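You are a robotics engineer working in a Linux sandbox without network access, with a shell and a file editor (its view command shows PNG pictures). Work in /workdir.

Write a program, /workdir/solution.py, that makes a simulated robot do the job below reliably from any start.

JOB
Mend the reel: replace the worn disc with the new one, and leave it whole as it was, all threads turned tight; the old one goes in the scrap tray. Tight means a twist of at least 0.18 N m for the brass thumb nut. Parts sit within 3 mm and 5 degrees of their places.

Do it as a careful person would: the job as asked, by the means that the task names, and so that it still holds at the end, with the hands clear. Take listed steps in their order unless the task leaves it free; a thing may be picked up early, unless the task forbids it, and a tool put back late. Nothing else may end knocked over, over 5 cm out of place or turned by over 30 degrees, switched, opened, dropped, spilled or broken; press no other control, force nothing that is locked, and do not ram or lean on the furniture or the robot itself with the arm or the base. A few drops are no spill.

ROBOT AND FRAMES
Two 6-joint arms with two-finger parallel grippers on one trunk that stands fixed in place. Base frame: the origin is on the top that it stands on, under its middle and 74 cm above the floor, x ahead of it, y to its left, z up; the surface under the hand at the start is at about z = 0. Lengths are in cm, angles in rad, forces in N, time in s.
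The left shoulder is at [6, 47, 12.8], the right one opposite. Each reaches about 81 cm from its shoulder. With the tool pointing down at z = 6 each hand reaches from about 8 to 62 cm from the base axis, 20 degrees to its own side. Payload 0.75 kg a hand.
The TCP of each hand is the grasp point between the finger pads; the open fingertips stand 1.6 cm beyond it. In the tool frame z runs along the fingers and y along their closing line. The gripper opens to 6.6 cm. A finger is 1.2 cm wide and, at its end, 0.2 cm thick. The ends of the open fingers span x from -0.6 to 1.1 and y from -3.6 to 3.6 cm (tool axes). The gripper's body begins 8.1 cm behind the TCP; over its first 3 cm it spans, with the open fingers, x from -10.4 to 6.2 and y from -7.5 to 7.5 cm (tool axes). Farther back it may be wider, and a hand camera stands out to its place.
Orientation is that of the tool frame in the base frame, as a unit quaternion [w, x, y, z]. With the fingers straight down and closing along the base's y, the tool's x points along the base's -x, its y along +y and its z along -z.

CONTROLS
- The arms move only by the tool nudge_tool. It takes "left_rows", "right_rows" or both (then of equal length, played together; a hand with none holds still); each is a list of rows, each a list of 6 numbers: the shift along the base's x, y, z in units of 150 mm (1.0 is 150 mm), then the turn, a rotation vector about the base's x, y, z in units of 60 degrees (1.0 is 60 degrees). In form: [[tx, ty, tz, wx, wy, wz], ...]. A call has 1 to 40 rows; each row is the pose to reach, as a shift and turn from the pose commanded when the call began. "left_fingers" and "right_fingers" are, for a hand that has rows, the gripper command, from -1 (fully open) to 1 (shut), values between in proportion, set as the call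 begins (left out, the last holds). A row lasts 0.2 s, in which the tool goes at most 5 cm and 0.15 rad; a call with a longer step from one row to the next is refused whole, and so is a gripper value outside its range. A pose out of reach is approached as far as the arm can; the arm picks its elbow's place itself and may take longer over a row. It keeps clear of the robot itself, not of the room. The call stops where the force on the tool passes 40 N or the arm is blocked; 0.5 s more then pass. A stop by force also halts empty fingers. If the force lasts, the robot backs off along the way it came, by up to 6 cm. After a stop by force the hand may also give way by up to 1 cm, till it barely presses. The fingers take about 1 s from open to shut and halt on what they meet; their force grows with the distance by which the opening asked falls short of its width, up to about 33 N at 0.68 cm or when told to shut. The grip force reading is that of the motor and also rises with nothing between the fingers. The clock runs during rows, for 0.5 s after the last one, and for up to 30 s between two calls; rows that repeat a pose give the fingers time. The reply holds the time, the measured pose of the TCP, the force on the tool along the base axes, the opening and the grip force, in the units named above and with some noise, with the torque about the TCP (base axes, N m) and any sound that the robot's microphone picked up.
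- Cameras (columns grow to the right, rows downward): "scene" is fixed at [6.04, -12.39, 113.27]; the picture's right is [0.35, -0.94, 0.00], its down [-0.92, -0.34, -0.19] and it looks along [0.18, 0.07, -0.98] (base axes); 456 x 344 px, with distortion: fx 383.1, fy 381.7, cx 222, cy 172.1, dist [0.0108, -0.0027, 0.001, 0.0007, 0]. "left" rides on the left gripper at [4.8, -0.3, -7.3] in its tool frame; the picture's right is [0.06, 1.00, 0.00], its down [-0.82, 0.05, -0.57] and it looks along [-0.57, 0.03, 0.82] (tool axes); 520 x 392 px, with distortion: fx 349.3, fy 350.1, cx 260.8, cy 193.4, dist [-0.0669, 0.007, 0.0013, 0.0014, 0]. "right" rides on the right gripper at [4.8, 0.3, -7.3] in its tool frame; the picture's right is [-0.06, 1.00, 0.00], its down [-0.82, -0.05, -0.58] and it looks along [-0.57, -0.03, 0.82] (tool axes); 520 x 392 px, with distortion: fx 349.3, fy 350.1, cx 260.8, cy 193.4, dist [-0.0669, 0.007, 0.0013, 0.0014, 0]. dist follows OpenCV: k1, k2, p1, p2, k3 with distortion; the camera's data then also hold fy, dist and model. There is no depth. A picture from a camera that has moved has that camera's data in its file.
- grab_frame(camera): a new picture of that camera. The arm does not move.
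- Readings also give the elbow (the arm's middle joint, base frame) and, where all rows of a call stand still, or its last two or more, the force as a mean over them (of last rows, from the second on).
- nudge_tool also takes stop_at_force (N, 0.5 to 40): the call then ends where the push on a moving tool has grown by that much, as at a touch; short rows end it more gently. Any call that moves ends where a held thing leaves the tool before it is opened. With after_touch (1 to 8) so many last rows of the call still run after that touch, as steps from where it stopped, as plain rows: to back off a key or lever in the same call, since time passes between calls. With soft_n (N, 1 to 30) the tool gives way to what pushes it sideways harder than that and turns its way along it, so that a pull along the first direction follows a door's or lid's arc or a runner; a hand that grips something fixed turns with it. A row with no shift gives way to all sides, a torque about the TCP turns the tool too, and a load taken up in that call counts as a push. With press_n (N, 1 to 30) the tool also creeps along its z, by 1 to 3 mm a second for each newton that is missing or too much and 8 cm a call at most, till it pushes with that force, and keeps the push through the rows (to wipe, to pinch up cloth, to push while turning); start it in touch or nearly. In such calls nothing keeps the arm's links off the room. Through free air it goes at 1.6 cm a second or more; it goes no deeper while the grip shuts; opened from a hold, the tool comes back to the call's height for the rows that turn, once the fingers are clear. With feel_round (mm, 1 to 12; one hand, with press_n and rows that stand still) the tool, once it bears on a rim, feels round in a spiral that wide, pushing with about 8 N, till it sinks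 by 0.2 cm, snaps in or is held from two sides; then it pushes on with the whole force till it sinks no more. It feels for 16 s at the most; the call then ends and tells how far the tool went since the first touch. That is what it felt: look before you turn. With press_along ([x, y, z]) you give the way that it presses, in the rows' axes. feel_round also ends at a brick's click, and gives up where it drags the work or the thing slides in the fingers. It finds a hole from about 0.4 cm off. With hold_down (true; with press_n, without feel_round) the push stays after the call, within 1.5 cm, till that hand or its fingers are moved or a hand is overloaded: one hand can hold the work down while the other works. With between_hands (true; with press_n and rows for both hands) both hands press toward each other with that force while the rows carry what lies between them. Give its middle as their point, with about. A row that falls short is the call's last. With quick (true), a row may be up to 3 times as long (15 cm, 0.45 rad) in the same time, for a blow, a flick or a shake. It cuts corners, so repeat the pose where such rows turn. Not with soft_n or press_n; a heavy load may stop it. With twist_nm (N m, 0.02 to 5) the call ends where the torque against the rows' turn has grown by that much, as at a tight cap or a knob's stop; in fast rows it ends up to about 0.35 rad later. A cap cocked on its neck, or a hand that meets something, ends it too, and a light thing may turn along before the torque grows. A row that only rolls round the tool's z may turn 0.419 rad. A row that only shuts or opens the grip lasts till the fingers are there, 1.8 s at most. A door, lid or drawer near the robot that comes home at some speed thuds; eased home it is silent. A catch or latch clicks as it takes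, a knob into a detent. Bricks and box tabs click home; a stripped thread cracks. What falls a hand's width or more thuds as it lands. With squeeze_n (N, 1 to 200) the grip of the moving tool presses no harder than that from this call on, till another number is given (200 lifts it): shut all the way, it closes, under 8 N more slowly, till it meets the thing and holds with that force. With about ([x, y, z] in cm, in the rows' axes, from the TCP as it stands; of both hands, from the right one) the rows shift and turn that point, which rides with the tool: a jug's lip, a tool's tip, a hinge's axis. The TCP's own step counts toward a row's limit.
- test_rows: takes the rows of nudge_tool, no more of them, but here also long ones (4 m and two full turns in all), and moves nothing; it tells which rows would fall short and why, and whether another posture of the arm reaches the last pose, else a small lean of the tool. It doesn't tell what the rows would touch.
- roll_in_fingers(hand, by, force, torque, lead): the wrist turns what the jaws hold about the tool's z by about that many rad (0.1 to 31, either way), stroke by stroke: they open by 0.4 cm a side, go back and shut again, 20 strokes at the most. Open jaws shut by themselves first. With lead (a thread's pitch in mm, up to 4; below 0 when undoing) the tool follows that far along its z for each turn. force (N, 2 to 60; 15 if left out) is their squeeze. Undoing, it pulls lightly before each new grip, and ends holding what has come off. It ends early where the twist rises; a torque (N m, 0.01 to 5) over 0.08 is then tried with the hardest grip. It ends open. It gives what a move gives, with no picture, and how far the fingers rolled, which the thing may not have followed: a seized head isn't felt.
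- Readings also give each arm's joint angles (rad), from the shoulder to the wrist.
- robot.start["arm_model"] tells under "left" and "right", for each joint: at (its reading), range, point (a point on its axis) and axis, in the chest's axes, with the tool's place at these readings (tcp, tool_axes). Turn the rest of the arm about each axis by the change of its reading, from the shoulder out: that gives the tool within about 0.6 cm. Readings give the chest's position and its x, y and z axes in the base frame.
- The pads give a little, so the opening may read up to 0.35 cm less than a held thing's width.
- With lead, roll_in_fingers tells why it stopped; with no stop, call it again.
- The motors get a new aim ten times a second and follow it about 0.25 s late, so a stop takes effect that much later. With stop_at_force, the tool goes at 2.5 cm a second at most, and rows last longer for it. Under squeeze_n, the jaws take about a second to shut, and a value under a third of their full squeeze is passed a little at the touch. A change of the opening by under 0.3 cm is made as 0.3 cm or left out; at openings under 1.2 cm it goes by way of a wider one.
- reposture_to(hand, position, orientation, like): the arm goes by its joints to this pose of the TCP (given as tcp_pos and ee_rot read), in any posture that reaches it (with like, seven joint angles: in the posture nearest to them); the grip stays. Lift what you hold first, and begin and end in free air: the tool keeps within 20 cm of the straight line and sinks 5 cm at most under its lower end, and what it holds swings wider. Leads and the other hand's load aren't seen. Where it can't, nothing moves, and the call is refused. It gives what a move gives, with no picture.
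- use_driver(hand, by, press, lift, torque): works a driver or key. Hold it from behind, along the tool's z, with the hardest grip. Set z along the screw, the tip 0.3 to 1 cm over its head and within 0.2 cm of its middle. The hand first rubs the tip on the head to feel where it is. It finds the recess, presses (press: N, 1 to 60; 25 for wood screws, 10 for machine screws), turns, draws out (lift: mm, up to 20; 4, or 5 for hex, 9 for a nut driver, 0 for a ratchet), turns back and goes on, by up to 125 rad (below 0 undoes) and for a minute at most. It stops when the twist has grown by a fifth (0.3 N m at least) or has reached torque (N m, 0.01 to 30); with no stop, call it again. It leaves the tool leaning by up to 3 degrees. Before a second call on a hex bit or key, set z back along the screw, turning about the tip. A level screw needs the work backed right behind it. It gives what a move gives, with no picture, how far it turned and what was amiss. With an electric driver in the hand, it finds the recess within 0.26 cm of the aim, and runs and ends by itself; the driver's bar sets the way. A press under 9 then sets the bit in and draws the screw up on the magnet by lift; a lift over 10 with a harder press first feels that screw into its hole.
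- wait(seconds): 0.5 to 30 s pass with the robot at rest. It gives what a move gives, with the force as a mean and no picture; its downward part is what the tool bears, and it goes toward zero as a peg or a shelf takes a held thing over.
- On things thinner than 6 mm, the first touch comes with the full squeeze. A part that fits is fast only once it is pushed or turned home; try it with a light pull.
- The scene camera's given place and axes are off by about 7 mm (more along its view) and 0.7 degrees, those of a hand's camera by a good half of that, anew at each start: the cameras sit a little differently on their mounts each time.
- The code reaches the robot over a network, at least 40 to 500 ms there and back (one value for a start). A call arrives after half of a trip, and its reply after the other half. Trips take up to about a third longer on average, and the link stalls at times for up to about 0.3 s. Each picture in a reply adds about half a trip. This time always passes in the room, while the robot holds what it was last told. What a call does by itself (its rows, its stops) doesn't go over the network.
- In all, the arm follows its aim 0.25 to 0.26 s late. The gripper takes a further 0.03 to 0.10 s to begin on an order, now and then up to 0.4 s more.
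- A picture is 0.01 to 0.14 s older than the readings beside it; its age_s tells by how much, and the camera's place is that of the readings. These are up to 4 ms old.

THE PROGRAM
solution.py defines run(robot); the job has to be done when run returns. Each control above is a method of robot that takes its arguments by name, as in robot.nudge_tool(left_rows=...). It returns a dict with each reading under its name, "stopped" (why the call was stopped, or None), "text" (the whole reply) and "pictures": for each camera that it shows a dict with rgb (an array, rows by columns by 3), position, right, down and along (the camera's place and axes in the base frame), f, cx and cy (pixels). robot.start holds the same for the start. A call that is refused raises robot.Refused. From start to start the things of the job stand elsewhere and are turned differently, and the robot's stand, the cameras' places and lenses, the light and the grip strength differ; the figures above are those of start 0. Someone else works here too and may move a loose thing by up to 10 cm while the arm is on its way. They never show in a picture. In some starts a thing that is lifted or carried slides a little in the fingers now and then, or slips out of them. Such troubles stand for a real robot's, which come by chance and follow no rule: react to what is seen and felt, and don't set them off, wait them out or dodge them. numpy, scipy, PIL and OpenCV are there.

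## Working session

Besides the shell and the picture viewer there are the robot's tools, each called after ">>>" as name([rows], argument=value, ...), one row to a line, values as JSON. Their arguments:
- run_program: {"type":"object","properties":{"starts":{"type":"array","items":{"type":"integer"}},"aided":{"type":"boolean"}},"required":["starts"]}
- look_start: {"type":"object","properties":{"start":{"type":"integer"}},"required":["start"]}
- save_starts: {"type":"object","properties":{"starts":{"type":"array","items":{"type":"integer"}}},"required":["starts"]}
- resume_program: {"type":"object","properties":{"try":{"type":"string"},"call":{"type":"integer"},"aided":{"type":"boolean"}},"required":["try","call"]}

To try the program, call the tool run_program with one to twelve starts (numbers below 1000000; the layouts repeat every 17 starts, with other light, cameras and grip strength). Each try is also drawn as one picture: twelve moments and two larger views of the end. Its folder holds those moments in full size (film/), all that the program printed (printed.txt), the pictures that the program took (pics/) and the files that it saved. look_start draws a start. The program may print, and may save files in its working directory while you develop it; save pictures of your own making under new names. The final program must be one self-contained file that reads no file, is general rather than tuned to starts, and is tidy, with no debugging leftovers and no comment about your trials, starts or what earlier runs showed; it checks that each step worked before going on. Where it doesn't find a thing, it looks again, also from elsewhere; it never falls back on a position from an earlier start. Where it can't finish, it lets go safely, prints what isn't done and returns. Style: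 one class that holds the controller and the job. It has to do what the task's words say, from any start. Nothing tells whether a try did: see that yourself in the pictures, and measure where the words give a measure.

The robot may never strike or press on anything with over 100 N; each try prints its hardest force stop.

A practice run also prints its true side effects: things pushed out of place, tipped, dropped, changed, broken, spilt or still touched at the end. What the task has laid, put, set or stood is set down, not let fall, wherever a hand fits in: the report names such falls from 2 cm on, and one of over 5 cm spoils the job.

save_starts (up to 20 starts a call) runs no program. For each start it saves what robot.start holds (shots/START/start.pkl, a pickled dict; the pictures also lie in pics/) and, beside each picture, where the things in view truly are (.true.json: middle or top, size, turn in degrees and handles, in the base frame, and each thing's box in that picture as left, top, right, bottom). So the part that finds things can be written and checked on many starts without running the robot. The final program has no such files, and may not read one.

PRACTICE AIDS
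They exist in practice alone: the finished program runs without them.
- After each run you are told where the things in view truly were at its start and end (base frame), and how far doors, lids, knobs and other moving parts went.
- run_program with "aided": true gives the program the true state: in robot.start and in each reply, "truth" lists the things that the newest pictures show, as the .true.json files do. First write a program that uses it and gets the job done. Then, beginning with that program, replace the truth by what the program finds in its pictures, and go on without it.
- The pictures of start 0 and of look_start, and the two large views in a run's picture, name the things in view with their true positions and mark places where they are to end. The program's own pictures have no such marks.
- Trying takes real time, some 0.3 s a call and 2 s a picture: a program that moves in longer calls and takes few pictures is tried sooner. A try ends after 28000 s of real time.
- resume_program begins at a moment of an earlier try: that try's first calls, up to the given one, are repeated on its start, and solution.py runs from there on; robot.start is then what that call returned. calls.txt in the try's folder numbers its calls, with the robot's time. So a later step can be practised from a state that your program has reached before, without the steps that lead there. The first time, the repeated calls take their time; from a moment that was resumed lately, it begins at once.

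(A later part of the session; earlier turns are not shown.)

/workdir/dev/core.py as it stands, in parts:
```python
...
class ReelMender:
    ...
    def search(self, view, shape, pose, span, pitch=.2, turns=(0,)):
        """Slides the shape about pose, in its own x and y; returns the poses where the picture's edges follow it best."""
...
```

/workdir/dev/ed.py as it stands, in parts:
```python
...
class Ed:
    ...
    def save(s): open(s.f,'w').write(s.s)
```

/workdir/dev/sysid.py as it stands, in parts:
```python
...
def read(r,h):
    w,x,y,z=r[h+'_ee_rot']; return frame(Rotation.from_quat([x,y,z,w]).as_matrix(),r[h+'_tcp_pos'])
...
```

View /tmp/m.png

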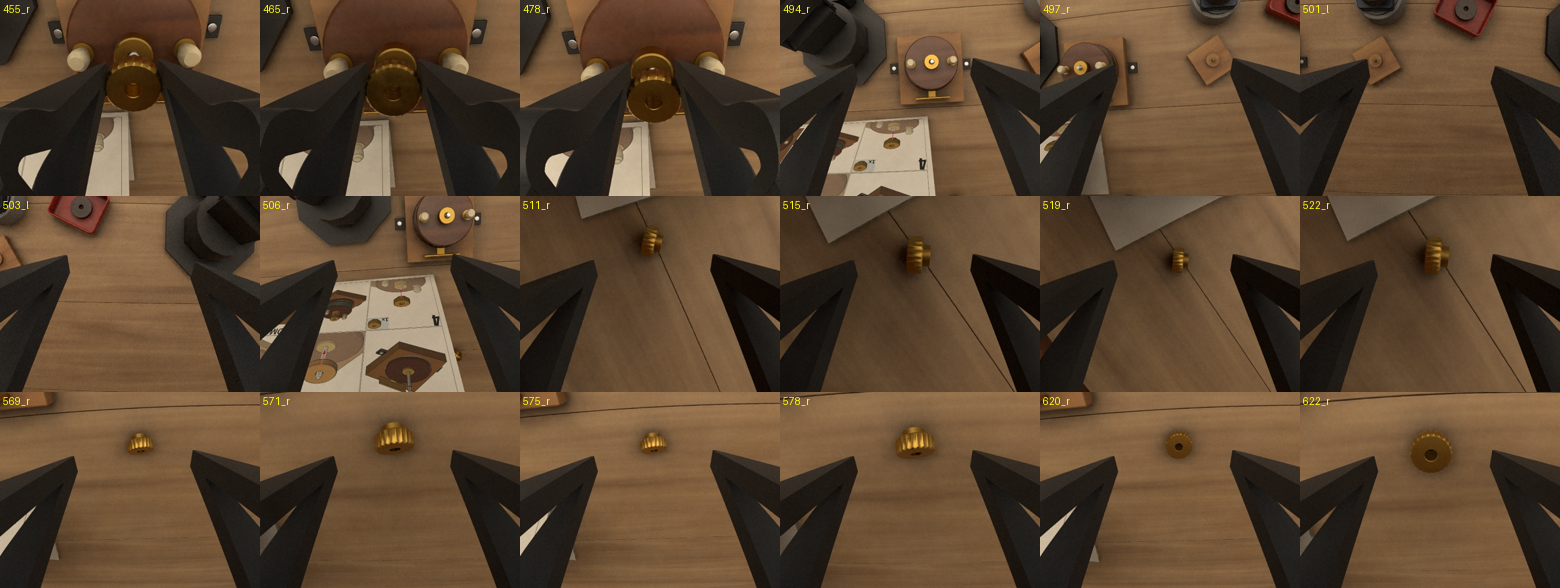

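```bash
cd /workdir && awk '$1>=395 && $1<=452{printf "%s:%s%s ", $1,$2,($4=="grab_frame"?"G":"")}' runs/037_start412/calls.txt; echo; ls runs/037_start403/pics/*right.png | sed 's/.*\///; s/_right.png//' | tail -26 | tr '\n' ' '; python - <<'E'
from PIL import Image, ImageDraw
import glob
num=lambda f:int(f.split('/')[-1].split('_')[0])
a=['runs/037_start412/pics/%d_right.png'%n for n in (455,465,478)]
im=Image.new('RGB',(260*6,300+196*3))
for i,f in enumerate(a):
    im.paste(Image.open(f).crop((130,60,390,260)).resize((390,300),Image.LANCZOS),(400*i,0))
fs=sorted(glob.glob('runs/037_start403/pics/*right.png'),key=num)[-21:-3]
for i,f in enumerate(fs):
    t=Image.open(f).resize((260,196)); ImageDraw.Draw(t).text((3,3),f.split('/')[-1][:5],fill=(255,255,0)); im.paste(t,(260*(i%6),300+196*(i//6)))
im.save('/tmp/m.png')
E
```

```text
395:571.1 396:572.0 397:573.7 398:575.3 399:576.9 400:578.6 401:580.4 402:581.2 403:582.0 404:582.9 405:583.7 406:586.1 407:589.5 408:591.2 409:591.3G 410:593.2 411:594.0 412:594.8 413:595.7 414:596.5 415:597.3 416:598.1 417:599.1 418:599.9 419:600.0G 420:601.0 421:601.8 422:602.7 423:603.5 424:604.3 425:605.1 426:606.0 427:606.8 428:607.6 429:608.5 430:609.3 431:609.4G 432:610.5 433:611.3 434:612.1 435:612.9 436:613.8 437:614.6 438:615.4 439:616.3 440:617.1 441:617.9 442:618.7 443:620.8 444:622.4 445:624.6 446:627.5 447:627.6G 448:660.5 449:660.6G 450:693.9 451:696.9 452:697.0G 
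429 432 453 487 492 494 518 531 542 547 551 553 557 560 599 603 607 610 650 652 656 659 682 697 708 780 
```

View /tmp/m.png

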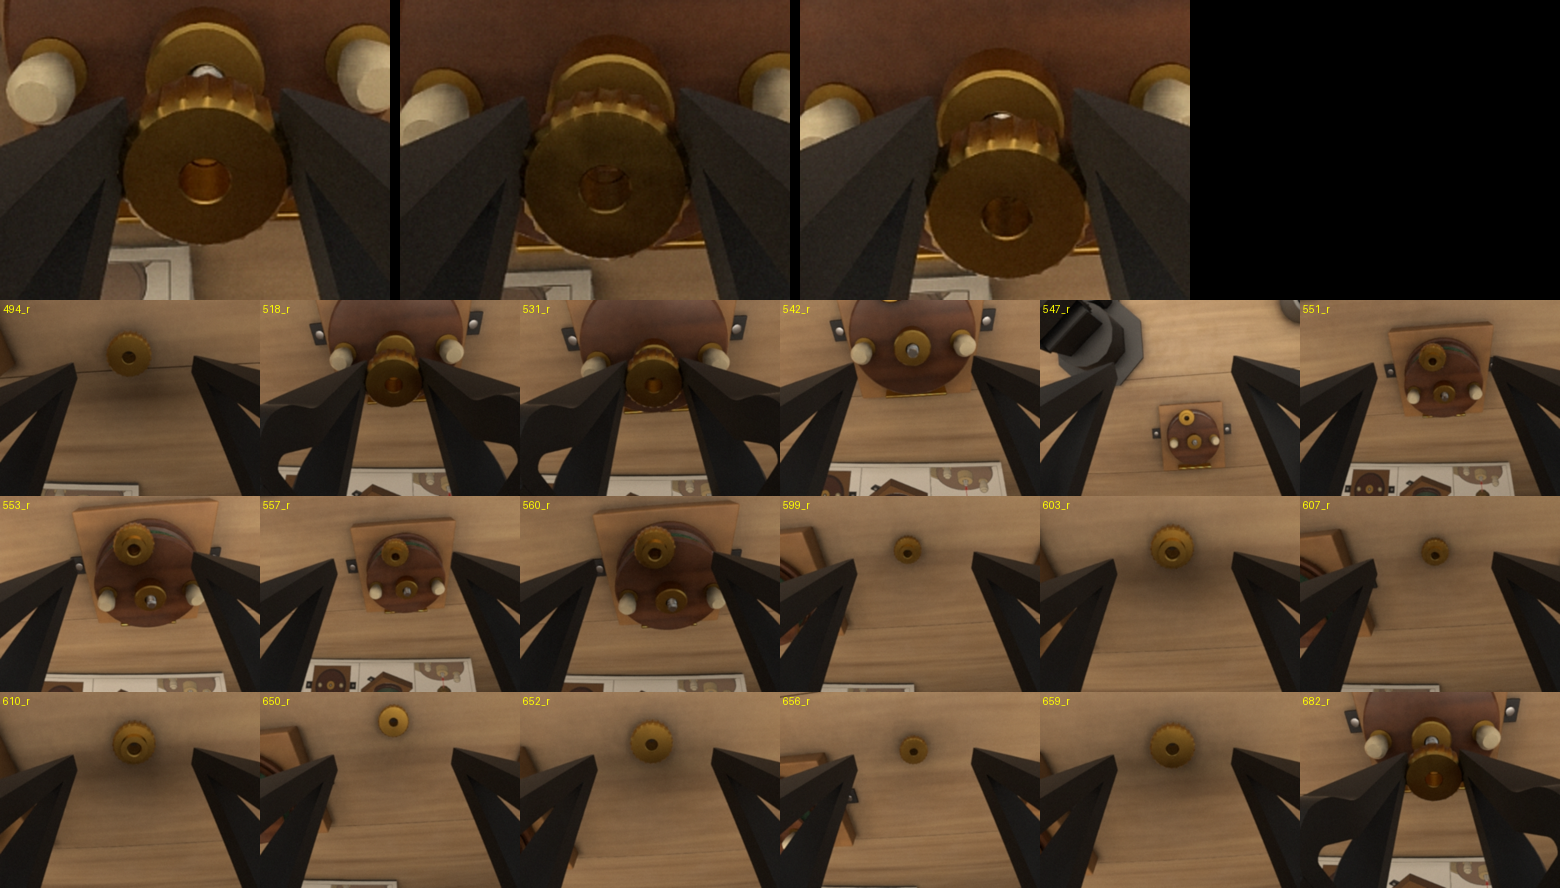

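```bash
cd /workdir && cat > dev/t2.py <<'E'
import glob,re,numpy as np
for d in sorted(glob.glob('runs/01[78]_*')+glob.glob('runs/02[03458]_*')+glob.glob('runs/034_*')):
    try: L=open(d+'/log.txt').read().split('\n')
    except: continue
    for i,l in enumerate(L):
        if '> thread nut' in l:
            out=[]
            for m in L[i+1:i+60]:
                if '> screw' in m or 'SETBACK' in m:
                    if 'SETBACK' in m: out.append('SB')
                    break
                t=re.search(r'TRUE \[(.*?), (.*?), (.*?)\] yaw \S+ tilt (\d+)',m)
                if t and (' held ' in m or 'meas nut' in m):
                    x,y,z=map(float,t.groups()[:3]); o='%d,%d,%.1f/%s'%(round((x-round(x))*10),round((y-round(y))*10),z,t.group(4))
                    if ' held ' in m:
                        v=[float(a) for a in re.findall(r'-?\d+\.\d*',m.split('held')[1].split('TRUE')[0])]
                        o+=' (x%.2f z%.2f t%.0f)'%(v[0],v[2],v[3])
                    out.append(o)
                if ' slide ' in m and not any('left' in o for o in out): out.append('left'+m.split('left ')[1][:4])
            print(d[5:].replace('_start','/'),' | '.join(out))
E
python dev/t2.py | cut -c1-150 | tail -32
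```

```text
018/11 -1,-1,11.2/1 (x0.01 z1.91 t-1) | left1.20 | 0,0,9.6/0 (x-0.11 z2.09 t-0)
018/13 3,-1,11.4/1 (x-0.14 z2.03 t0) | left0.92 | 0,0,9.6/0 (x-0.17 z2.07 t-0)
018/17 1,1,11.2/1 (x-0.15 z1.96 t0) | left0.98 | 0,0,9.6/0 (x-0.19 z2.01 t-1)
018/18 1,-1,11.1/0 (x-0.08 z2.04 t-0) | left0.99 | 0,0,9.6/0 (x-0.05 z2.09 t-1)
018/19 -3,0,11.2/1 (x0.11 z1.98 t-1) | left1.10 | 0,0,9.6/0 (x0.08 z1.97 t-2)
018/20 0,-3,11.3/1 (x-0.06 z1.93 t-0) | left1.17 | 0,0,9.6/0 (x-0.06 z2.15 t-2)
018/21 -1,-2,11.2/0 (x-0.15 z2.18 t0) | left1.16 | 0,0,9.6/0 (x-0.19 z2.33 t-2)
018/22 4,1,11.4/0 (x-0.19 z2.07 t0) | left0.94 | 0,0,9.6/0 (x-0.20 z1.96 t-2)
018/24 1,2,11.3/1 (x0.17 z2.06 t-2) | left1.09 | 0,0,9.6/0 (x0.02 z2.27 t-0)
018/26 0,-3,11.2/0 (x-0.06 z2.05 t0) | left0.94 | 0,0,9.6/0 (x0.07 z1.87 t-2)
018/31 -2,0,11.3/1 (x-0.06 z2.13 t-0) | left0.94 | 0,0,9.6/0 (x0.13 z1.88 t-3)
018/33 1,-1,11.3/1 (x0.03 z1.82 t-1) | left1.00 | 0,0,9.6/0 (x0.03 z1.92 t-2)
028/10 1,-2,11.4/0 (x-0.22 z1.95 t-0) | left0.95 | 0,0,9.6/0 (x-0.22 z2.01 t-1) | 0,0,9.6/0
028/11 2,-1,11.3/0 (x0.17 z1.95 t-2) | left1.18 | 0,0,9.6/0 (x0.21 z2.05 t-2) | 0,0,9.6/0
028/12 -1,-1,11.2/1 (x0.17 z1.93 t-4) | left1.21 | 0,0,9.6/0 (x0.08 z2.19 t-2) | 0,0,9.6/0
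028/13 -1,0,11.2/1 (x0.03 z2.07 t-0) | left0.98 | 0,0,9.6/0 (x-0.04 z2.13 t-1) | 0,0,9.6/0
028/14 1,-2,11.2/1 (x-0.02 z2.05 t-1) | left1.09 | 0,-1,9.9/12 (x-0.06 z1.75 t5) | 0,0,9.6/0 (x-0.29 z2.18 t-1) | 0,0,9.6/0
028/15 SB
028/16 1,-1,10.9/1 (x0.15 z2.00 t-2) | left1.42 | 0,0,9.6/0 (x0.14 z2.51 t-2) | 0,0,9.6/0
028/210 2,3,11.4/1 (x0.04 z2.04 t-1) | left1.00 | 0,0,9.6/0 (x-0.01 z2.09 t-2) | 0,0,9.6/0
028/211 0,-2,11.3/1 (x0.06 z2.06 t-1) | left1.07 | 0,0,9.6/0 (x-0.01 z2.15 t-2) | 0,0,9.6/0
028/26 0,0,11.3/1 (x-0.02 z2.01 t-1) | left1.02 | 0,0,9.6/0 (x-0.05 z2.08 t-2) | 0,0,9.6/0
028/8 -1,-2,11.3/1 (x-0.14 z2.06 t-0) | left1.05 | 0,0,9.6/0 (x-0.13 z1.94 t-4) | 0,0,9.6/0
028/9 0,3,11.4/1 (x0.02 z2.11 t0) | left0.98 | 0,0,9.6/0 (x0.20 z1.83 t-2) | 0,0,9.6/0
034/303 -3,-2,11.3/0 (x0.11 z2.07 t-1) | left0.91 | 0,0,9.6/0 (x0.10 z2.09 t-2) | 0,0,9.6/0
034/304 0,-2,11.2/1 (x0.16 z1.78 t-3) | left1.37 | 0,0,9.6/0 (x0.11 z2.18 t-2) | 0,0,9.6/0
034/310 2,0,11.5/1 (x-0.17 z2.20 t0) | left1.11 | 0,0,9.6/0 (x-0.10 z2.07 t-3) | 0,0,9.6/0
```

```bash
cd /workdir && cmp solution.py dev/core_v8.py && echo same && wc -l solution.py && python3 -m py_compile solution.py && echo compiles; grep -nE "open\(|pickle|truth|imwrite|imread|np\.load|np\.save|TODO|debug|trial|start [0-9]" solution.py; grep -nE "^class |^def |^import |^from " solution.py; ls runs | tail -3; ls runs/037
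```

```text
same
1155 solution.py
compiles
6:from types import SimpleNamespace as Data
8:import cv2
9:import numpy as np
10:from numpy.linalg import inv, norm
11:from scipy.optimize import least_squares
12:from scipy.spatial.transform import Rotation
54:def frame(rotation=None, position=(0, 0, 0)):
62:def turn(vector):
66:def twist(x):
70:def gap(goal, pose):
75:def apply(pose, points):
79:def upright(position, yaw=0.):
83:def shifted(pose, shift):
87:def yaw_of(pose):
91:def righting(axis):
97:def raised(shape, height):
101:def waist_height(part, tilt):
106:def tipped(part, tilt):
112:def ring(radius, z):
117:def half_turn(angle):
122:class ReelMender:
1154:def run(robot):
037_start410
037_start411
037_start412ls: cannot access 'runs/037': No such file or directory
```

```bash
cd /workdir && sed -n 1,400p solution.py
```

```text
"""Mends the reel: nut off, spool off, worn disc to the scrap tray, new disc on, spool on, nut tight.

Lengths are in cm. The arms' readings are some millimetres and degrees off, so every part is measured
with the hand camera, by fitting its outline to the picture's edges, just before it is touched.
"""
from types import SimpleNamespace as Data

import cv2
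import numpy as np
from numpy.linalg import inv, norm
from scipy.optimize import least_squares
from scipy.spatial.transform import Rotation

UP = np.array([0., 0., 1.])
DOWN = np.diag([-1., 1., -1.])
OTHER = {'left': 'right', 'right': 'left'}
JOINTS = [0, 1, 3, 4, 5, 6]
PLAY = np.array([.003, .005, .004, .001, .001, .003])    # how far friction lets each joint trail, rad
TIP = 1.6           # the fingertips beyond the TCP
STUD = 8.85         # the spindle's top
CRUISE = 11.        # the height at which things pass over the reel
PITCH = .125        # of the nut's thread
TIGHT = .24         # the twist that counts as tight, N m: what the job asks and a margin
STROKE = 5.2        # how far the wrist turns the nut in one grip, rad
AROUND = np.radians(np.arange(0, 360, 15))
SURVEY = [('right', -30), ('left', 11), ('left', 29), ('right', -9)]
TABLE = np.stack(np.meshgrid(np.arange(-10., 56), np.arange(-55., 56), 0., indexing='ij'), -1)[:, :, 0]

# Shapes are lists of ('round', x, y, radius, z0, z1, edges) and ('box', x0, x1, y0, y1, z0, z1, edges).
# The edges that show well: t far top, n near top, b near bottom, s sides; h marks a hole, which hides nothing.
PLATE = [('round', 0, 0, 5.6, 2.51, 3.27, 'tb')]
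BASE = PLATE + [('box', -6.72, 8.26, -7.01, 7.01, 0, 2.29, 'tnbs'), ('box', 5.2, 7.3, -3.7, 3.7, 2.2, 4, ''),
                ('box', -1.2, 1.2, 7, 9.25, 0, .2, 'tb'), ('box', -1.2, 1.2, -9.25, -7, 0, .2, 'tb'),
                ('round', 0, 8.29, .39, .2, .68, 'tb'), ('round', 0, -8.29, .39, .2, .68, 'tb'),
                ('round', 0, 0, .4, 3.8, STUD, 's')]
SPOOL = [('round', 0, 0, 5.2, 0, .5, ''), ('round', 0, 0, 4.8, .5, 2.5, ''), ('round', 0, 0, 5.2, 2.55, 2.78, 'tb'),
         ('round', 0, 0, 1.36, 3, 4.3, 'bs')]
KNOBS = [('round', 0, y, r, z0, z1, edges) for y in (-3.89, 3.89)
         for r, z0, z1, edges in ((.77, 4.2, 4.75, 'ts'), (.8, 3, 4.2, ''))]
BORE = [('round', 0, 0, 1.36, 4.3, 4.4, 'tnh'), ('round', 0, 0, .5, 4.3, 4.4, 'tnh')]
NUT_FACE = [('round', 0, 0, 1.41, 1.7, 1.8, 'th'), ('round', 0, 0, 1.36, 1.7, 1.8, 'nh'), ('round', 0, 0, .445, 1, 1.79, 'tnh')]
NUT = NUT_FACE[1:] + [('round', 0, 0, 1.47, .72, 1.7, 'tbs'), ('round', 0, 0, .85, 0, .72, 'tnbs'),
                      ('round', 0, 0, .445, .01, .8, 'tnh')]
DISC = [('round', 0, 0, 2.4, 0, .9, 'tnbs'), ('round', 0, 0, .5, 0, .9, 'tnh')]
TRAY = [('box', -4.5, 4.5, -5.5, 5.5, 0, 2.8, 'tnb')]
WALLS = [('box', *x, *y, 0, 2.8, '') for x, y in (((-4.6, -4), (-5.5, 5.5)), ((4, 4.6), (-5.5, 5.5)),
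                                                  ((-4.5, 4.5), (-5.6, -5)), ((-4.5, 4.5), (5, 5.6)))]
BLOCK = [('round', 0, 0, 4, 0, 1.9, '')]
# Points of a finger, from the middle of its pad's line.
FINGER = np.array([(.3 + x * (.5 + .3 * back), y * (.15 + .45 * back), TIP - back)
                   for back in (0, 1, 2, 3, 4.5) for x in (-1, 0, 1) for y in (0, .5, 1)])


def frame(rotation=None, position=(0, 0, 0)):
    pose = np.eye(4)
    pose[:3, 3] = position
    if rotation is not None:
        pose[:3, :3] = rotation
    return pose


def turn(vector):
    return Rotation.from_rotvec(vector).as_matrix()


def twist(x):
    return frame(turn(x[3:]), x[:3])


def gap(goal, pose):
    """The shift and the turn that lead from pose to goal."""
    return np.r_[goal[:3, 3] - pose[:3, 3], Rotation.from_matrix(goal[:3, :3] @ pose[:3, :3].T).as_rotvec()]


def apply(pose, points):
    return np.asarray(points) @ pose[:3, :3].T + pose[:3, 3]


def upright(position, yaw=0.):
    return frame(turn(UP * yaw), position)


def shifted(pose, shift):
    return frame(None, shift) @ pose


def yaw_of(pose):
    return np.arctan2(-pose[0, 1], pose[1, 1])


def righting(axis):
    """The smallest turn that sets axis upright."""
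    normal = np.cross(axis, UP)
    return turn(normal * np.arctan2(norm(normal), axis[2]) / max(norm(normal), 1e-12))


def raised(shape, height):
    return [solid[:-3] + (solid[-3] + height, solid[-2] + height, solid[-1]) for solid in shape]


def waist_height(part, tilt):
    """How far a part's waist is above its lowest point when it is tipped that far."""
    return max((part.waist - z) * np.cos(tilt) + solid[3] * np.sin(tilt) for solid in part.core for z in solid[4:6])


def tipped(part, tilt):
    """The part's own frame when it is tipped toward x, with its waist above the origin."""
    rotation = turn([0, tilt, 0])
    return frame(rotation, waist_height(part, tilt) * UP - part.waist * rotation[:, 2])


def ring(radius, z):
    angles = np.arange(24) * np.pi / 12
    return np.c_[radius * np.cos(angles), radius * np.sin(angles), z + 0 * angles]


def half_turn(angle):
    """The smallest angle that differs from the given one by half turns."""
    return (angle + np.pi / 2) % np.pi - np.pi / 2


class ReelMender:
    def __init__(self, robot):
        self.robot = robot
        self.now = dict(robot.start)
        self.arms = {hand: Data(model=robot.start['arm_model'][hand], lean=np.eye(3), doubt=.06, mount=None,
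                                part=None, held=None, askew=False, parked=False) for hand in OTHER}
        for hand, arm in self.arms.items():
            arm.aim = turn(UP * yaw_of(self.pose(hand))) @ DOWN
            arm.shoulder = np.add(self.now['chest position'], arm.model['point'][1])

        # core: the round solids, which look alike at any turn; rests: the heights at which it may be found;
        # falls: the tilts at which it may lie after a fall; waist: the height of what the fingers take;
        # grip: the TCP from its foot; seat: its foot on the reel; mouth: where its hole begins.
        def thing(name, shape, core, radius, top, rests, turns=0, falls=(), waist=0, **more):
            return Data(name=name, shape=shape, core=core, radius=radius, top=top, rests=rests, falls=falls, waist=waist,
                        turns=np.radians(np.arange(0, turns + 1, 5)), pose=None, tilt=0, lost=False, spotted=False,
                        misses=0, blanks=[], **more)
        disc = dict(falls=(.3, .6, .85, 1.1, 1.3, 1.55),
                    waist=.45, width=4.8, gape=6.6, squeeze=20, grip=(.3, 0, 1.8), seat=3.8, mouth=0)
        self.worn = thing('worn disc', DISC, DISC, 2.4, .9, (0, 3), **disc)
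        self.new = thing('new disc', DISC, DISC, 2.4, .9, (0, 2.2), **disc)
        self.spool = thing('spool', SPOOL + KNOBS + BORE, SPOOL + BORE, 5.2, 5, (0, 3.6), 175, (.15, .3, .45, .65),
                           waist=3.9, width=2.75, gape=3.7, squeeze=200, grip=(.3, 0, 4.85), seat=3.6, mouth=1.1)
        self.nut = thing('nut', NUT, NUT, 1.5, 1.8, (0, 3, 7), 0, (.855, np.pi / 2, np.pi),
                         waist=1.26, width=3, gape=4.2, squeeze=200, grip=(0, 0, 2), seat=8, mouth=0)
        self.tray = thing('scrap tray', TRAY, None, 7, 2.8, (0,), 175)
        self.reel = thing('reel', BASE, PLATE + raised(SPOOL, 3.6) + raised(NUT, 8), 10.5, 9.8, (0,), 355)
        self.block = thing('block', BLOCK, None, 6, 2.2, (0,))
        self.parts = [self.worn, self.new, self.spool, self.nut]
        self.taken = []
        self.tight = False
        self.wood = {}
        self.free = self.leaflet = self.spool_yaw = None

    # ---- moving ----

    def call(self, control, **arguments):
        reply = getattr(self.robot, control)(**arguments)
        self.now.update(reply)
        return reply

    def lean(self, hand):
        """The turn from the read pose to the true one; it goes round with the first joint."""
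        heading = turn(UP * self.now[hand + '_joint angles'][0])
        return heading @ self.arms[hand].lean @ heading.T

    def pose(self, hand):
        w, x, y, z = self.now[hand + '_ee_rot']
        return frame(self.lean(hand) @ Rotation.from_quat([x, y, z, w]).as_matrix(), self.now[hand + '_tcp_pos'])

    def leans(self, hand):
        return self.pose(hand)[2, 2] > -np.cos(.3)

    def lead(self, hand, move):
        """The way that a command has to go beyond move, as friction makes each turning joint trail."""
        model, chain, columns = self.arms[hand].model, frame(None, self.now['chest position']), []
        for j in JOINTS:
            axis, point = np.array(model['axis'][j]), np.array(model['point'][j])
            way = chain[:3, :3] @ axis
            columns.append(np.r_[np.cross(way, self.now[hand + '_tcp_pos'] - apply(chain, point)), way])
            rotation = turn(axis * (self.now[hand + '_joint angles'][j] - model['at'][j]))
            chain = chain @ frame(rotation, point - rotation @ point)
        jacobian = np.array(columns).T
        return jacobian @ (PLAY * np.clip(np.linalg.lstsq(jacobian, move, rcond=1e-3)[0] / .002, -1, 1))

    def nudge(self, hand, move, lead=None, stride=3., swing=.13, rest=0, **options):
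        """Shifts and turns the commanded pose by move; it goes further by lead first and takes that back."""
        count = int(max(1, np.ceil(norm(move[:3]) / stride), np.ceil(norm(move[3:]) / swing)))
        path = [move * k / count for k in range(1, count + 1)]
        if lead is not None:
            path = [row + lead for row in path + [move] * 3] + [move]
        rows = np.array(path + [move] * rest) / np.repeat([15, np.radians(60)], 3)
        reply = self.call('nudge_tool', **{hand + '_rows': rows.tolist()}, **options)
        arm = self.arms[hand]
        arm.aim = self.lean(hand).T @ self.pose(hand)[:3, :3] if reply['stopped'] else turn(move[3:]) @ arm.aim
        part = arm.part
        if part:
            part.pose = self.pose(hand) @ arm.held
            if 'left the tool' in (reply['stopped'] or '') or self.now[hand + '_width'] < part.width - 1:
                part.lost, arm.part = True, None
                raise RuntimeError(f'the {part.name} slipped out of the fingers')
        return reply

    def miss(self, hand, goal):
        move = gap(goal, self.pose(hand))
        return np.r_[move[:3], self.lean(hand).T @ move[3:]]

    def go(self, hand, goal, within=.4, tries=4):
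        """A straight move that is corrected until the readings agree with goal, or something bears the tool.

        An arm that has come to a halt at the mast first steps back from it.
        """
        for _ in range(tries):
            move = self.miss(hand, goal)
            if max(norm(move[:3]), norm(move[3:]) * 6) < within:
                return
            if "robot's body" in self.now['text'] and norm(move[:3]) > 3:
                outward = self.pose(hand)[:2, 3]
                self.nudge(hand, np.r_[2.5 * outward / norm(outward), 0, 0, 0, 0])
                move = self.miss(hand, goal)
            stopped = self.nudge(hand, move, self.lead(hand, move), 2 if self.arms[hand].part else 3)['stopped']
            if stopped:
                raise RuntimeError(f'the {hand} hand was stopped: {stopped}')
            if -1 < move[2] < 0 and self.now[hand + '_wrist_force'][2] > 15:
                self.nudge(hand, move * [0, 0, -1, 0, 0, 0])
                break
        if norm(self.miss(hand, goal)[:3]) > within + 1.5:
            raise RuntimeError(f'the {hand} hand did not get to {goal[:3, 3].round()}')

    def reaches(self, hand, position, spare=0., backward=UP):
        return norm(position + 20 * backward - self.arms[hand].shoulder, axis=-1) < 60 - spare

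    def rise(self, hand, height):
        """Goes up: backward if the tool leans, and toward the shoulder as far as the reach asks for it."""
        goal = self.pose(hand)
        if goal[2, 3] < height - .5:
            backward = -goal[:3, 2] if self.leans(hand) else UP
            goal[:3, 3] = *(goal[:2, 3] + backward[:2] * min(height - goal[2, 3], 8)), height
            while not self.reaches(hand, goal[:3, 3], 0, backward):
                goal[:2, 3] += (self.arms[hand].shoulder - goal[:3, 3])[:2] * .01
            self.go(hand, goal, 1)

    def travel(self, hand, goal, within=.4):
        """Takes the tool to goal over all that stands on the table and round the mast."""
        arm = self.arms[hand]
        if not self.arms[OTHER[hand]].parked and (hand == 'left' or goal[1, 3] > -20):
            self.stand_by(OTHER[hand])
        arm.parked = False
        here, there = self.pose(hand)[:3, 3], goal[:3, 3]
        way = (there - here)[:2]
        if norm(way) > 7:
            height = CRUISE + (arm.part.grip[2] if arm.part else TIP)
            self.rise(hand, height)
            over = shifted(goal, UP * max(0, height - there[2]))
            share = -here[:2] @ way / (way @ way)
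            nearest = here[:2] + share * way
            if .1 < share < .9 and norm(nearest) < 14:
                self.go(hand, frame(goal[:3, :3], [*nearest * 16 / norm(nearest), over[2, 3]]), 2)
            self.go(hand, over, 1)
        self.go(hand, goal, within)

    def stand_by(self, hand):
        self.rise(hand, 15)
        self.go(hand, self.tool_at([20, np.sign(self.arms[hand].shoulder[1]) * 33, 32]), 2)
        self.arms[hand].parked = True

    def slide(self, hand, goal, pace=.25, slack=0., force=6.):
        """Goes straight up or down to goal in short steps; returns the way that is left if it is held up."""
        sense, left, loads = np.sign(self.miss(hand, goal)[2]), [], []
        way, steps = np.r_[sense * UP, 0, 0, 0], 4 if sense < 0 else 8
        while True:
            move = self.miss(hand, goal)
            left.append(move[2] * sense)
            loads.append(-sense * self.now[hand + '_wrist_force'][2])
            if left[-1] < .1:
                return 0.
            recent = left[1:][-steps:]
            behind = pace * (len(recent) - 1) - np.ptp(recent or 0)
            if len(left) > 2 and (behind > (steps - 1.8) * pace or loads[-1] > np.median(loads[1:-1]) + force):
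                self.nudge(hand, self.lead(hand, -way) - max(behind, .1) * way)
                return left[-1]
            move[:2] *= .7 * max(0, 1 - slack / (norm(move[:2]) + 1e-9))
            move[2], move[3:] = sense * pace, (.15 if slack else .4) * move[3:]
            reply = self.nudge(hand, move + 1.5 * self.lead(hand, way) * (len(left) == 1))
            if reply['stopped'] or 'out of reach' in reply['text']:
                return left[-1]

    def roll(self, hand, angle, swing=.3, **options):
        """Turns the last joint alone; a positive angle is clockwise from above."""
        return self.nudge(hand, np.r_[0, 0, 0, self.arms[hand].aim[:, 2] * angle], swing=swing, **options)

    def fingers(self, hand, width, **options):
        self.nudge(hand, np.zeros(6), rest=4, **{hand + '_fingers': float(np.clip(1 - width / 3.3, -1, 1))}, **options)
        return self.now[hand + '_width']

    @staticmethod
    def tool_at(position, yaw=0.):
        return frame(turn(UP * yaw) @ DOWN, position)

    # ---- seeing ----

    def look(self, hand):
        return self.view_of(self.call('grab_frame', camera=hand)['pictures'][hand], hand)

    def view_of(self, picture, hand):
        rgb = np.asarray(picture['rgb'], np.float32)
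        view = Data(lens=picture, rgb=rgb, tone=cv2.GaussianBlur(np.log(rgb + 25), (0, 0), .8), hand=hand,
                    tool=self.pose(hand), width=self.now[hand + '_width'])
        mount = self.arms[hand].mount
        if mount is None:
            axes = Rotation.from_matrix(np.array([picture[k] for k in ('right', 'down', 'along')]).T).as_matrix()
            mount = inv(view.tool) @ frame(axes, picture['position'])
        view.mount, view.camera = mount, view.tool @ mount
        view.covered = self.finger_mask(view)
        smooth = cv2.GaussianBlur(view.tone, (0, 0), 1.2)
        dx, dy = (cv2.Sobel(smooth, cv2.CV_32F, *order) / 4 for order in ((1, 0), (0, 1)))
        xx, xy, yy = (3 * (a * b).sum(-1) - 8 * a.mean(-1) * b.mean(-1) for a, b in ((dx, dx), (dx, dy), (dy, dy)))
        view.grain = np.float32(np.dstack([xx - yy, 2 * xy]) * (~view.covered / (xx + yy + .03 ** 2))[..., None])
        return view

    @staticmethod
    def project(view, points):
        """Pixels of points that are given in the camera's axes."""
        lens, depth = view.lens, np.maximum(points[..., 2], .1)
        x, y = np.clip(points[..., 0] / depth, -1.5, 1.5), np.clip(points[..., 1] / depth, -1.5, 1.5)
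        k1, k2, p1, p2, k3 = lens['dist']
        r2 = x * x + y * y
        radial = 1 + r2 * (k1 + r2 * (k2 + r2 * k3))
        return np.stack([lens['f'] * (x * radial + 2 * p1 * x * y + p2 * (r2 + 2 * x * x)) + lens['cx'],
                         lens['fy'] * (y * radial + p1 * (r2 + 2 * y * y) + 2 * p2 * x * y) + lens['cy']], -1)

    @staticmethod
    def finger_corners(width, side):
        y = width / 2
        return np.array([(1.39, y + 1.51, -1.4), (.8, y + .16, TIP), (.8, y, TIP), (-.2, y, TIP),
                         (-2.38, y + .61, -4.4)]) * [1, side, 1]

    def finger_mask(self, view):
        mask = np.zeros(view.rgb.shape[:2], np.uint8)
        for side in (-1, 1):
            p = self.project(view, apply(inv(view.mount), self.finger_corners(view.width, side)))
            outer, inner = p[1] + (p[0] - p[1]) * (1.7 if view.width < 3.8 else 6), p[3] + (p[4] - p[3]) * 2
            polygon = np.vstack([outer + [side * 600, -40], outer, p[1:4], inner, inner + [side * 900, 0]])
            cv2.fillPoly(mask, [polygon.round().astype(np.int32)], 1)
        return cv2.dilate(mask, np.ones((9, 9), np.uint8)) > 0

    def normals(self, view, pose, points, tangents):
        pixels = self.project(view, apply(pose, points))
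        along = self.project(view, apply(pose, points + .01 * tangents)) - pixels
        return pixels, along[:, ::-1] * [-1, 1] / (norm(along, axis=1)[:, None] + 1e-12)

    @staticmethod
    def edges(view, pixels, normals, reach):
        """Offsets and strengths of the colour edges within reach of each pixel, along its normal."""
        offsets = np.arange(-reach - 1, reach + 1.01, .5)
        lines = pixels[:, None] + offsets[:, None] * normals[:, None]
        profile = sum(cv2.remap(view.tone, (lines + aside * normals[:, None, ::-1] * [-1, 1]).astype(np.float32), None,
                                cv2.INTER_CUBIC, borderMode=cv2.BORDER_REPLICATE) for aside in (-1.2, 0, 1.2)) / 3
        change = profile[:, 2:] - profile[:, :-2]
        slope = np.sqrt(change.mean(-1) ** 2 + 9 * change.var(-1))
        a, b, c = slope[:, :-2], slope[:, 1:-1], slope[:, 2:]
        peak = (b > a) & (b >= c) & (b > .012)
        return offsets[2:-2] + .25 * (a - c) / np.minimum(a - 2 * b + c, -1e-9) * peak, b * peak

    def calibrate(self, hand):
        """Finds how the camera sits on the gripper from the fingers' edges at two openings."""
        views = []
        for width in (3, 6.6):
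            self.fingers(hand, width)
            views.append(self.look(hand))
        x = np.zeros(6)
        for reach in (35, 20, 10, 5, 3, 2):
            found = []
            for view in views:
                lines = [(corners[a], corners[b], np.linspace(*span)[:, None])
                         for corners in (self.finger_corners(view.width, side) for side in (-1, 1))
                         for a, b, span in ((1, 0, (.12, 1, 14)), (2, 3, (.2, .8, 6)), (3, 4, (.05, .9, 24)))]
                points = np.vstack([a + (b - a) * s for a, b, s in lines])
                tangents = np.vstack([(b - a) + 0 * s for a, b, s in lines])
                pixels, normals = self.normals(view, inv(twist(x) @ views[0].mount), points, tangents)
                offsets, strength = self.edges(view, pixels, normals, reach)
                hits = pixels + normals * np.take_along_axis(offsets, strength.argmax(1)[:, None], 1)
                found.append((points, hits, normals * (strength.max(1) > .06)[:, None]))
            points, hits, normals = map(np.vstack, zip(*found))

            def misses(x):
                pixels = self.project(view, apply(inv(twist(x) @ views[0].mount), points))
                return np.r_[((pixels - hits) * normals).sum(1), x / [.6, .6, .6, .01, .01, .01]]
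            result = least_squares(misses, x, loss='cauchy', f_scale=reach / 4)
            x = result.x
        share = np.mean((abs(result.fun[:-6]) < .7) & normals.any(1))
        if share > .6:
            self.arms[hand].mount = twist(x) @ views[0].mount
        return share > .6

    @staticmethod
    def solid_edges(solid, eye, spacing):
        """Pieces (points, tangents) of the edges that one solid shows to the eye."""
        wanted = solid[-1]
```

```bash
cd /workdir && for d in runs/037_start4*; do echo "== $d"; cat $d/printed.txt | head -20; done; sed -n 1085,1155p solution.py
```

```text
== runs/037_start401
The reel is mended.
== runs/037_start402
Setback: the spool was not where it had been
The reel is mended.
== runs/037_start403
Setback: the nut is not where it was put
The reel is mended.
== runs/037_start404
Setback: the spool was not where it had been
The reel is mended.
== runs/037_start405
The reel is mended.
== runs/037_start406
The reel is mended.
== runs/037_start407
The reel is mended.
== runs/037_start408
The reel is mended.
== runs/037_start409
The reel is mended.
== runs/037_start410
Setback: the nut slipped out of the fingers
Setback: the worn disc was not where it had been
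Setback: the fingers do not get down round the worn disc
Setback: the fingers do not get down round the worn disc
Setback: the fingers do not get down round the worn disc
The reel is mended.
== runs/037_start411
The reel is mended.
== runs/037_start412
Setback: the nut slipped out of the fingers
The reel is mended.
            elif arm.part:
                self.slide(hand, shifted(self.pose(hand), UP * max(1, STUD + .7 - self.height(arm.part))), .5, .1, 20)
                self.park(hand)
            if self.now[hand + '_width'] < 6:
                self.fingers(hand, min(6.6, self.now[hand + '_width'] + 1))
                self.rise(hand, 13)
                self.fingers(hand, 6.6)
        if abs(yaw_of(self.pose('right'))) > 1.6:
            self.wind()

    def step(self):
        """Does the next thing that the state of the parts asks for; tells whether the job is done."""
        if self.spool_yaw is None:
            self.look_round()
        wanted, stack = self.parts[1:], self.stack()
        lost = [part for part in self.parts if part.lost]
        astray = [part for part in self.parts[::-1] if self.astray(part)]
        if lost:
            if not lost[0].spotted:
                self.find(lost[0])
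            self.sight(self.hand_for(lost[0]), lost[0])
        elif astray:
            self.clear_away(astray[0])
        elif not all(part is due and self.seated(part) for part, due in zip(stack, wanted)):
            self.take_off(stack[-1])
        elif not self.scrapped():
            self.scrap()
        elif len(stack) < len(wanted):
            self.put_on(wanted[len(stack)])
        elif not self.tight:
            self.screw()
        else:
            return True
        return False

    def undone(self):
        if self.spool_yaw is None:
            return ['the whole job']
        jobs = [(self.scrapped(), 'the worn disc is not in the scrap tray'), (self.tight, 'the nut is not tight')]
        jobs += [(self.on_reel(part) and self.seated(part), f'the {part.name} is not in its place') for part in self.parts[1:]]
        return [words for done, words in jobs if not done]

    def run(self):
        setbacks, clear = [], True
        for _ in range(45):
            try:
                if not clear:
                    self.free_hands()
                    clear = True
                if self.step():
                    break
            except (RuntimeError, ValueError, self.robot.Refused) as error:
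                print('Setback:', error)
                clear = False
                setbacks.append(str(error).split(':')[0])
                if setbacks.count(setbacks[-1]) > (2 if 'stopped' in setbacks[-1] else 5):
                    break
            except LookupError as error:
                print('Giving up:', error)
                break
        for leave in [self.free_hands] + [lambda hand=hand: self.stand_by(hand) for hand in OTHER]:
            try:
                leave()
            except (RuntimeError, ValueError, LookupError, self.robot.Refused) as error:
                print('Setback:', error)
        undone = self.undone()
        print('Not done: ' + '; '.join(undone) if undone else 'The reel is mended.')


def run(robot):
    ReelMender(robot).run()
```

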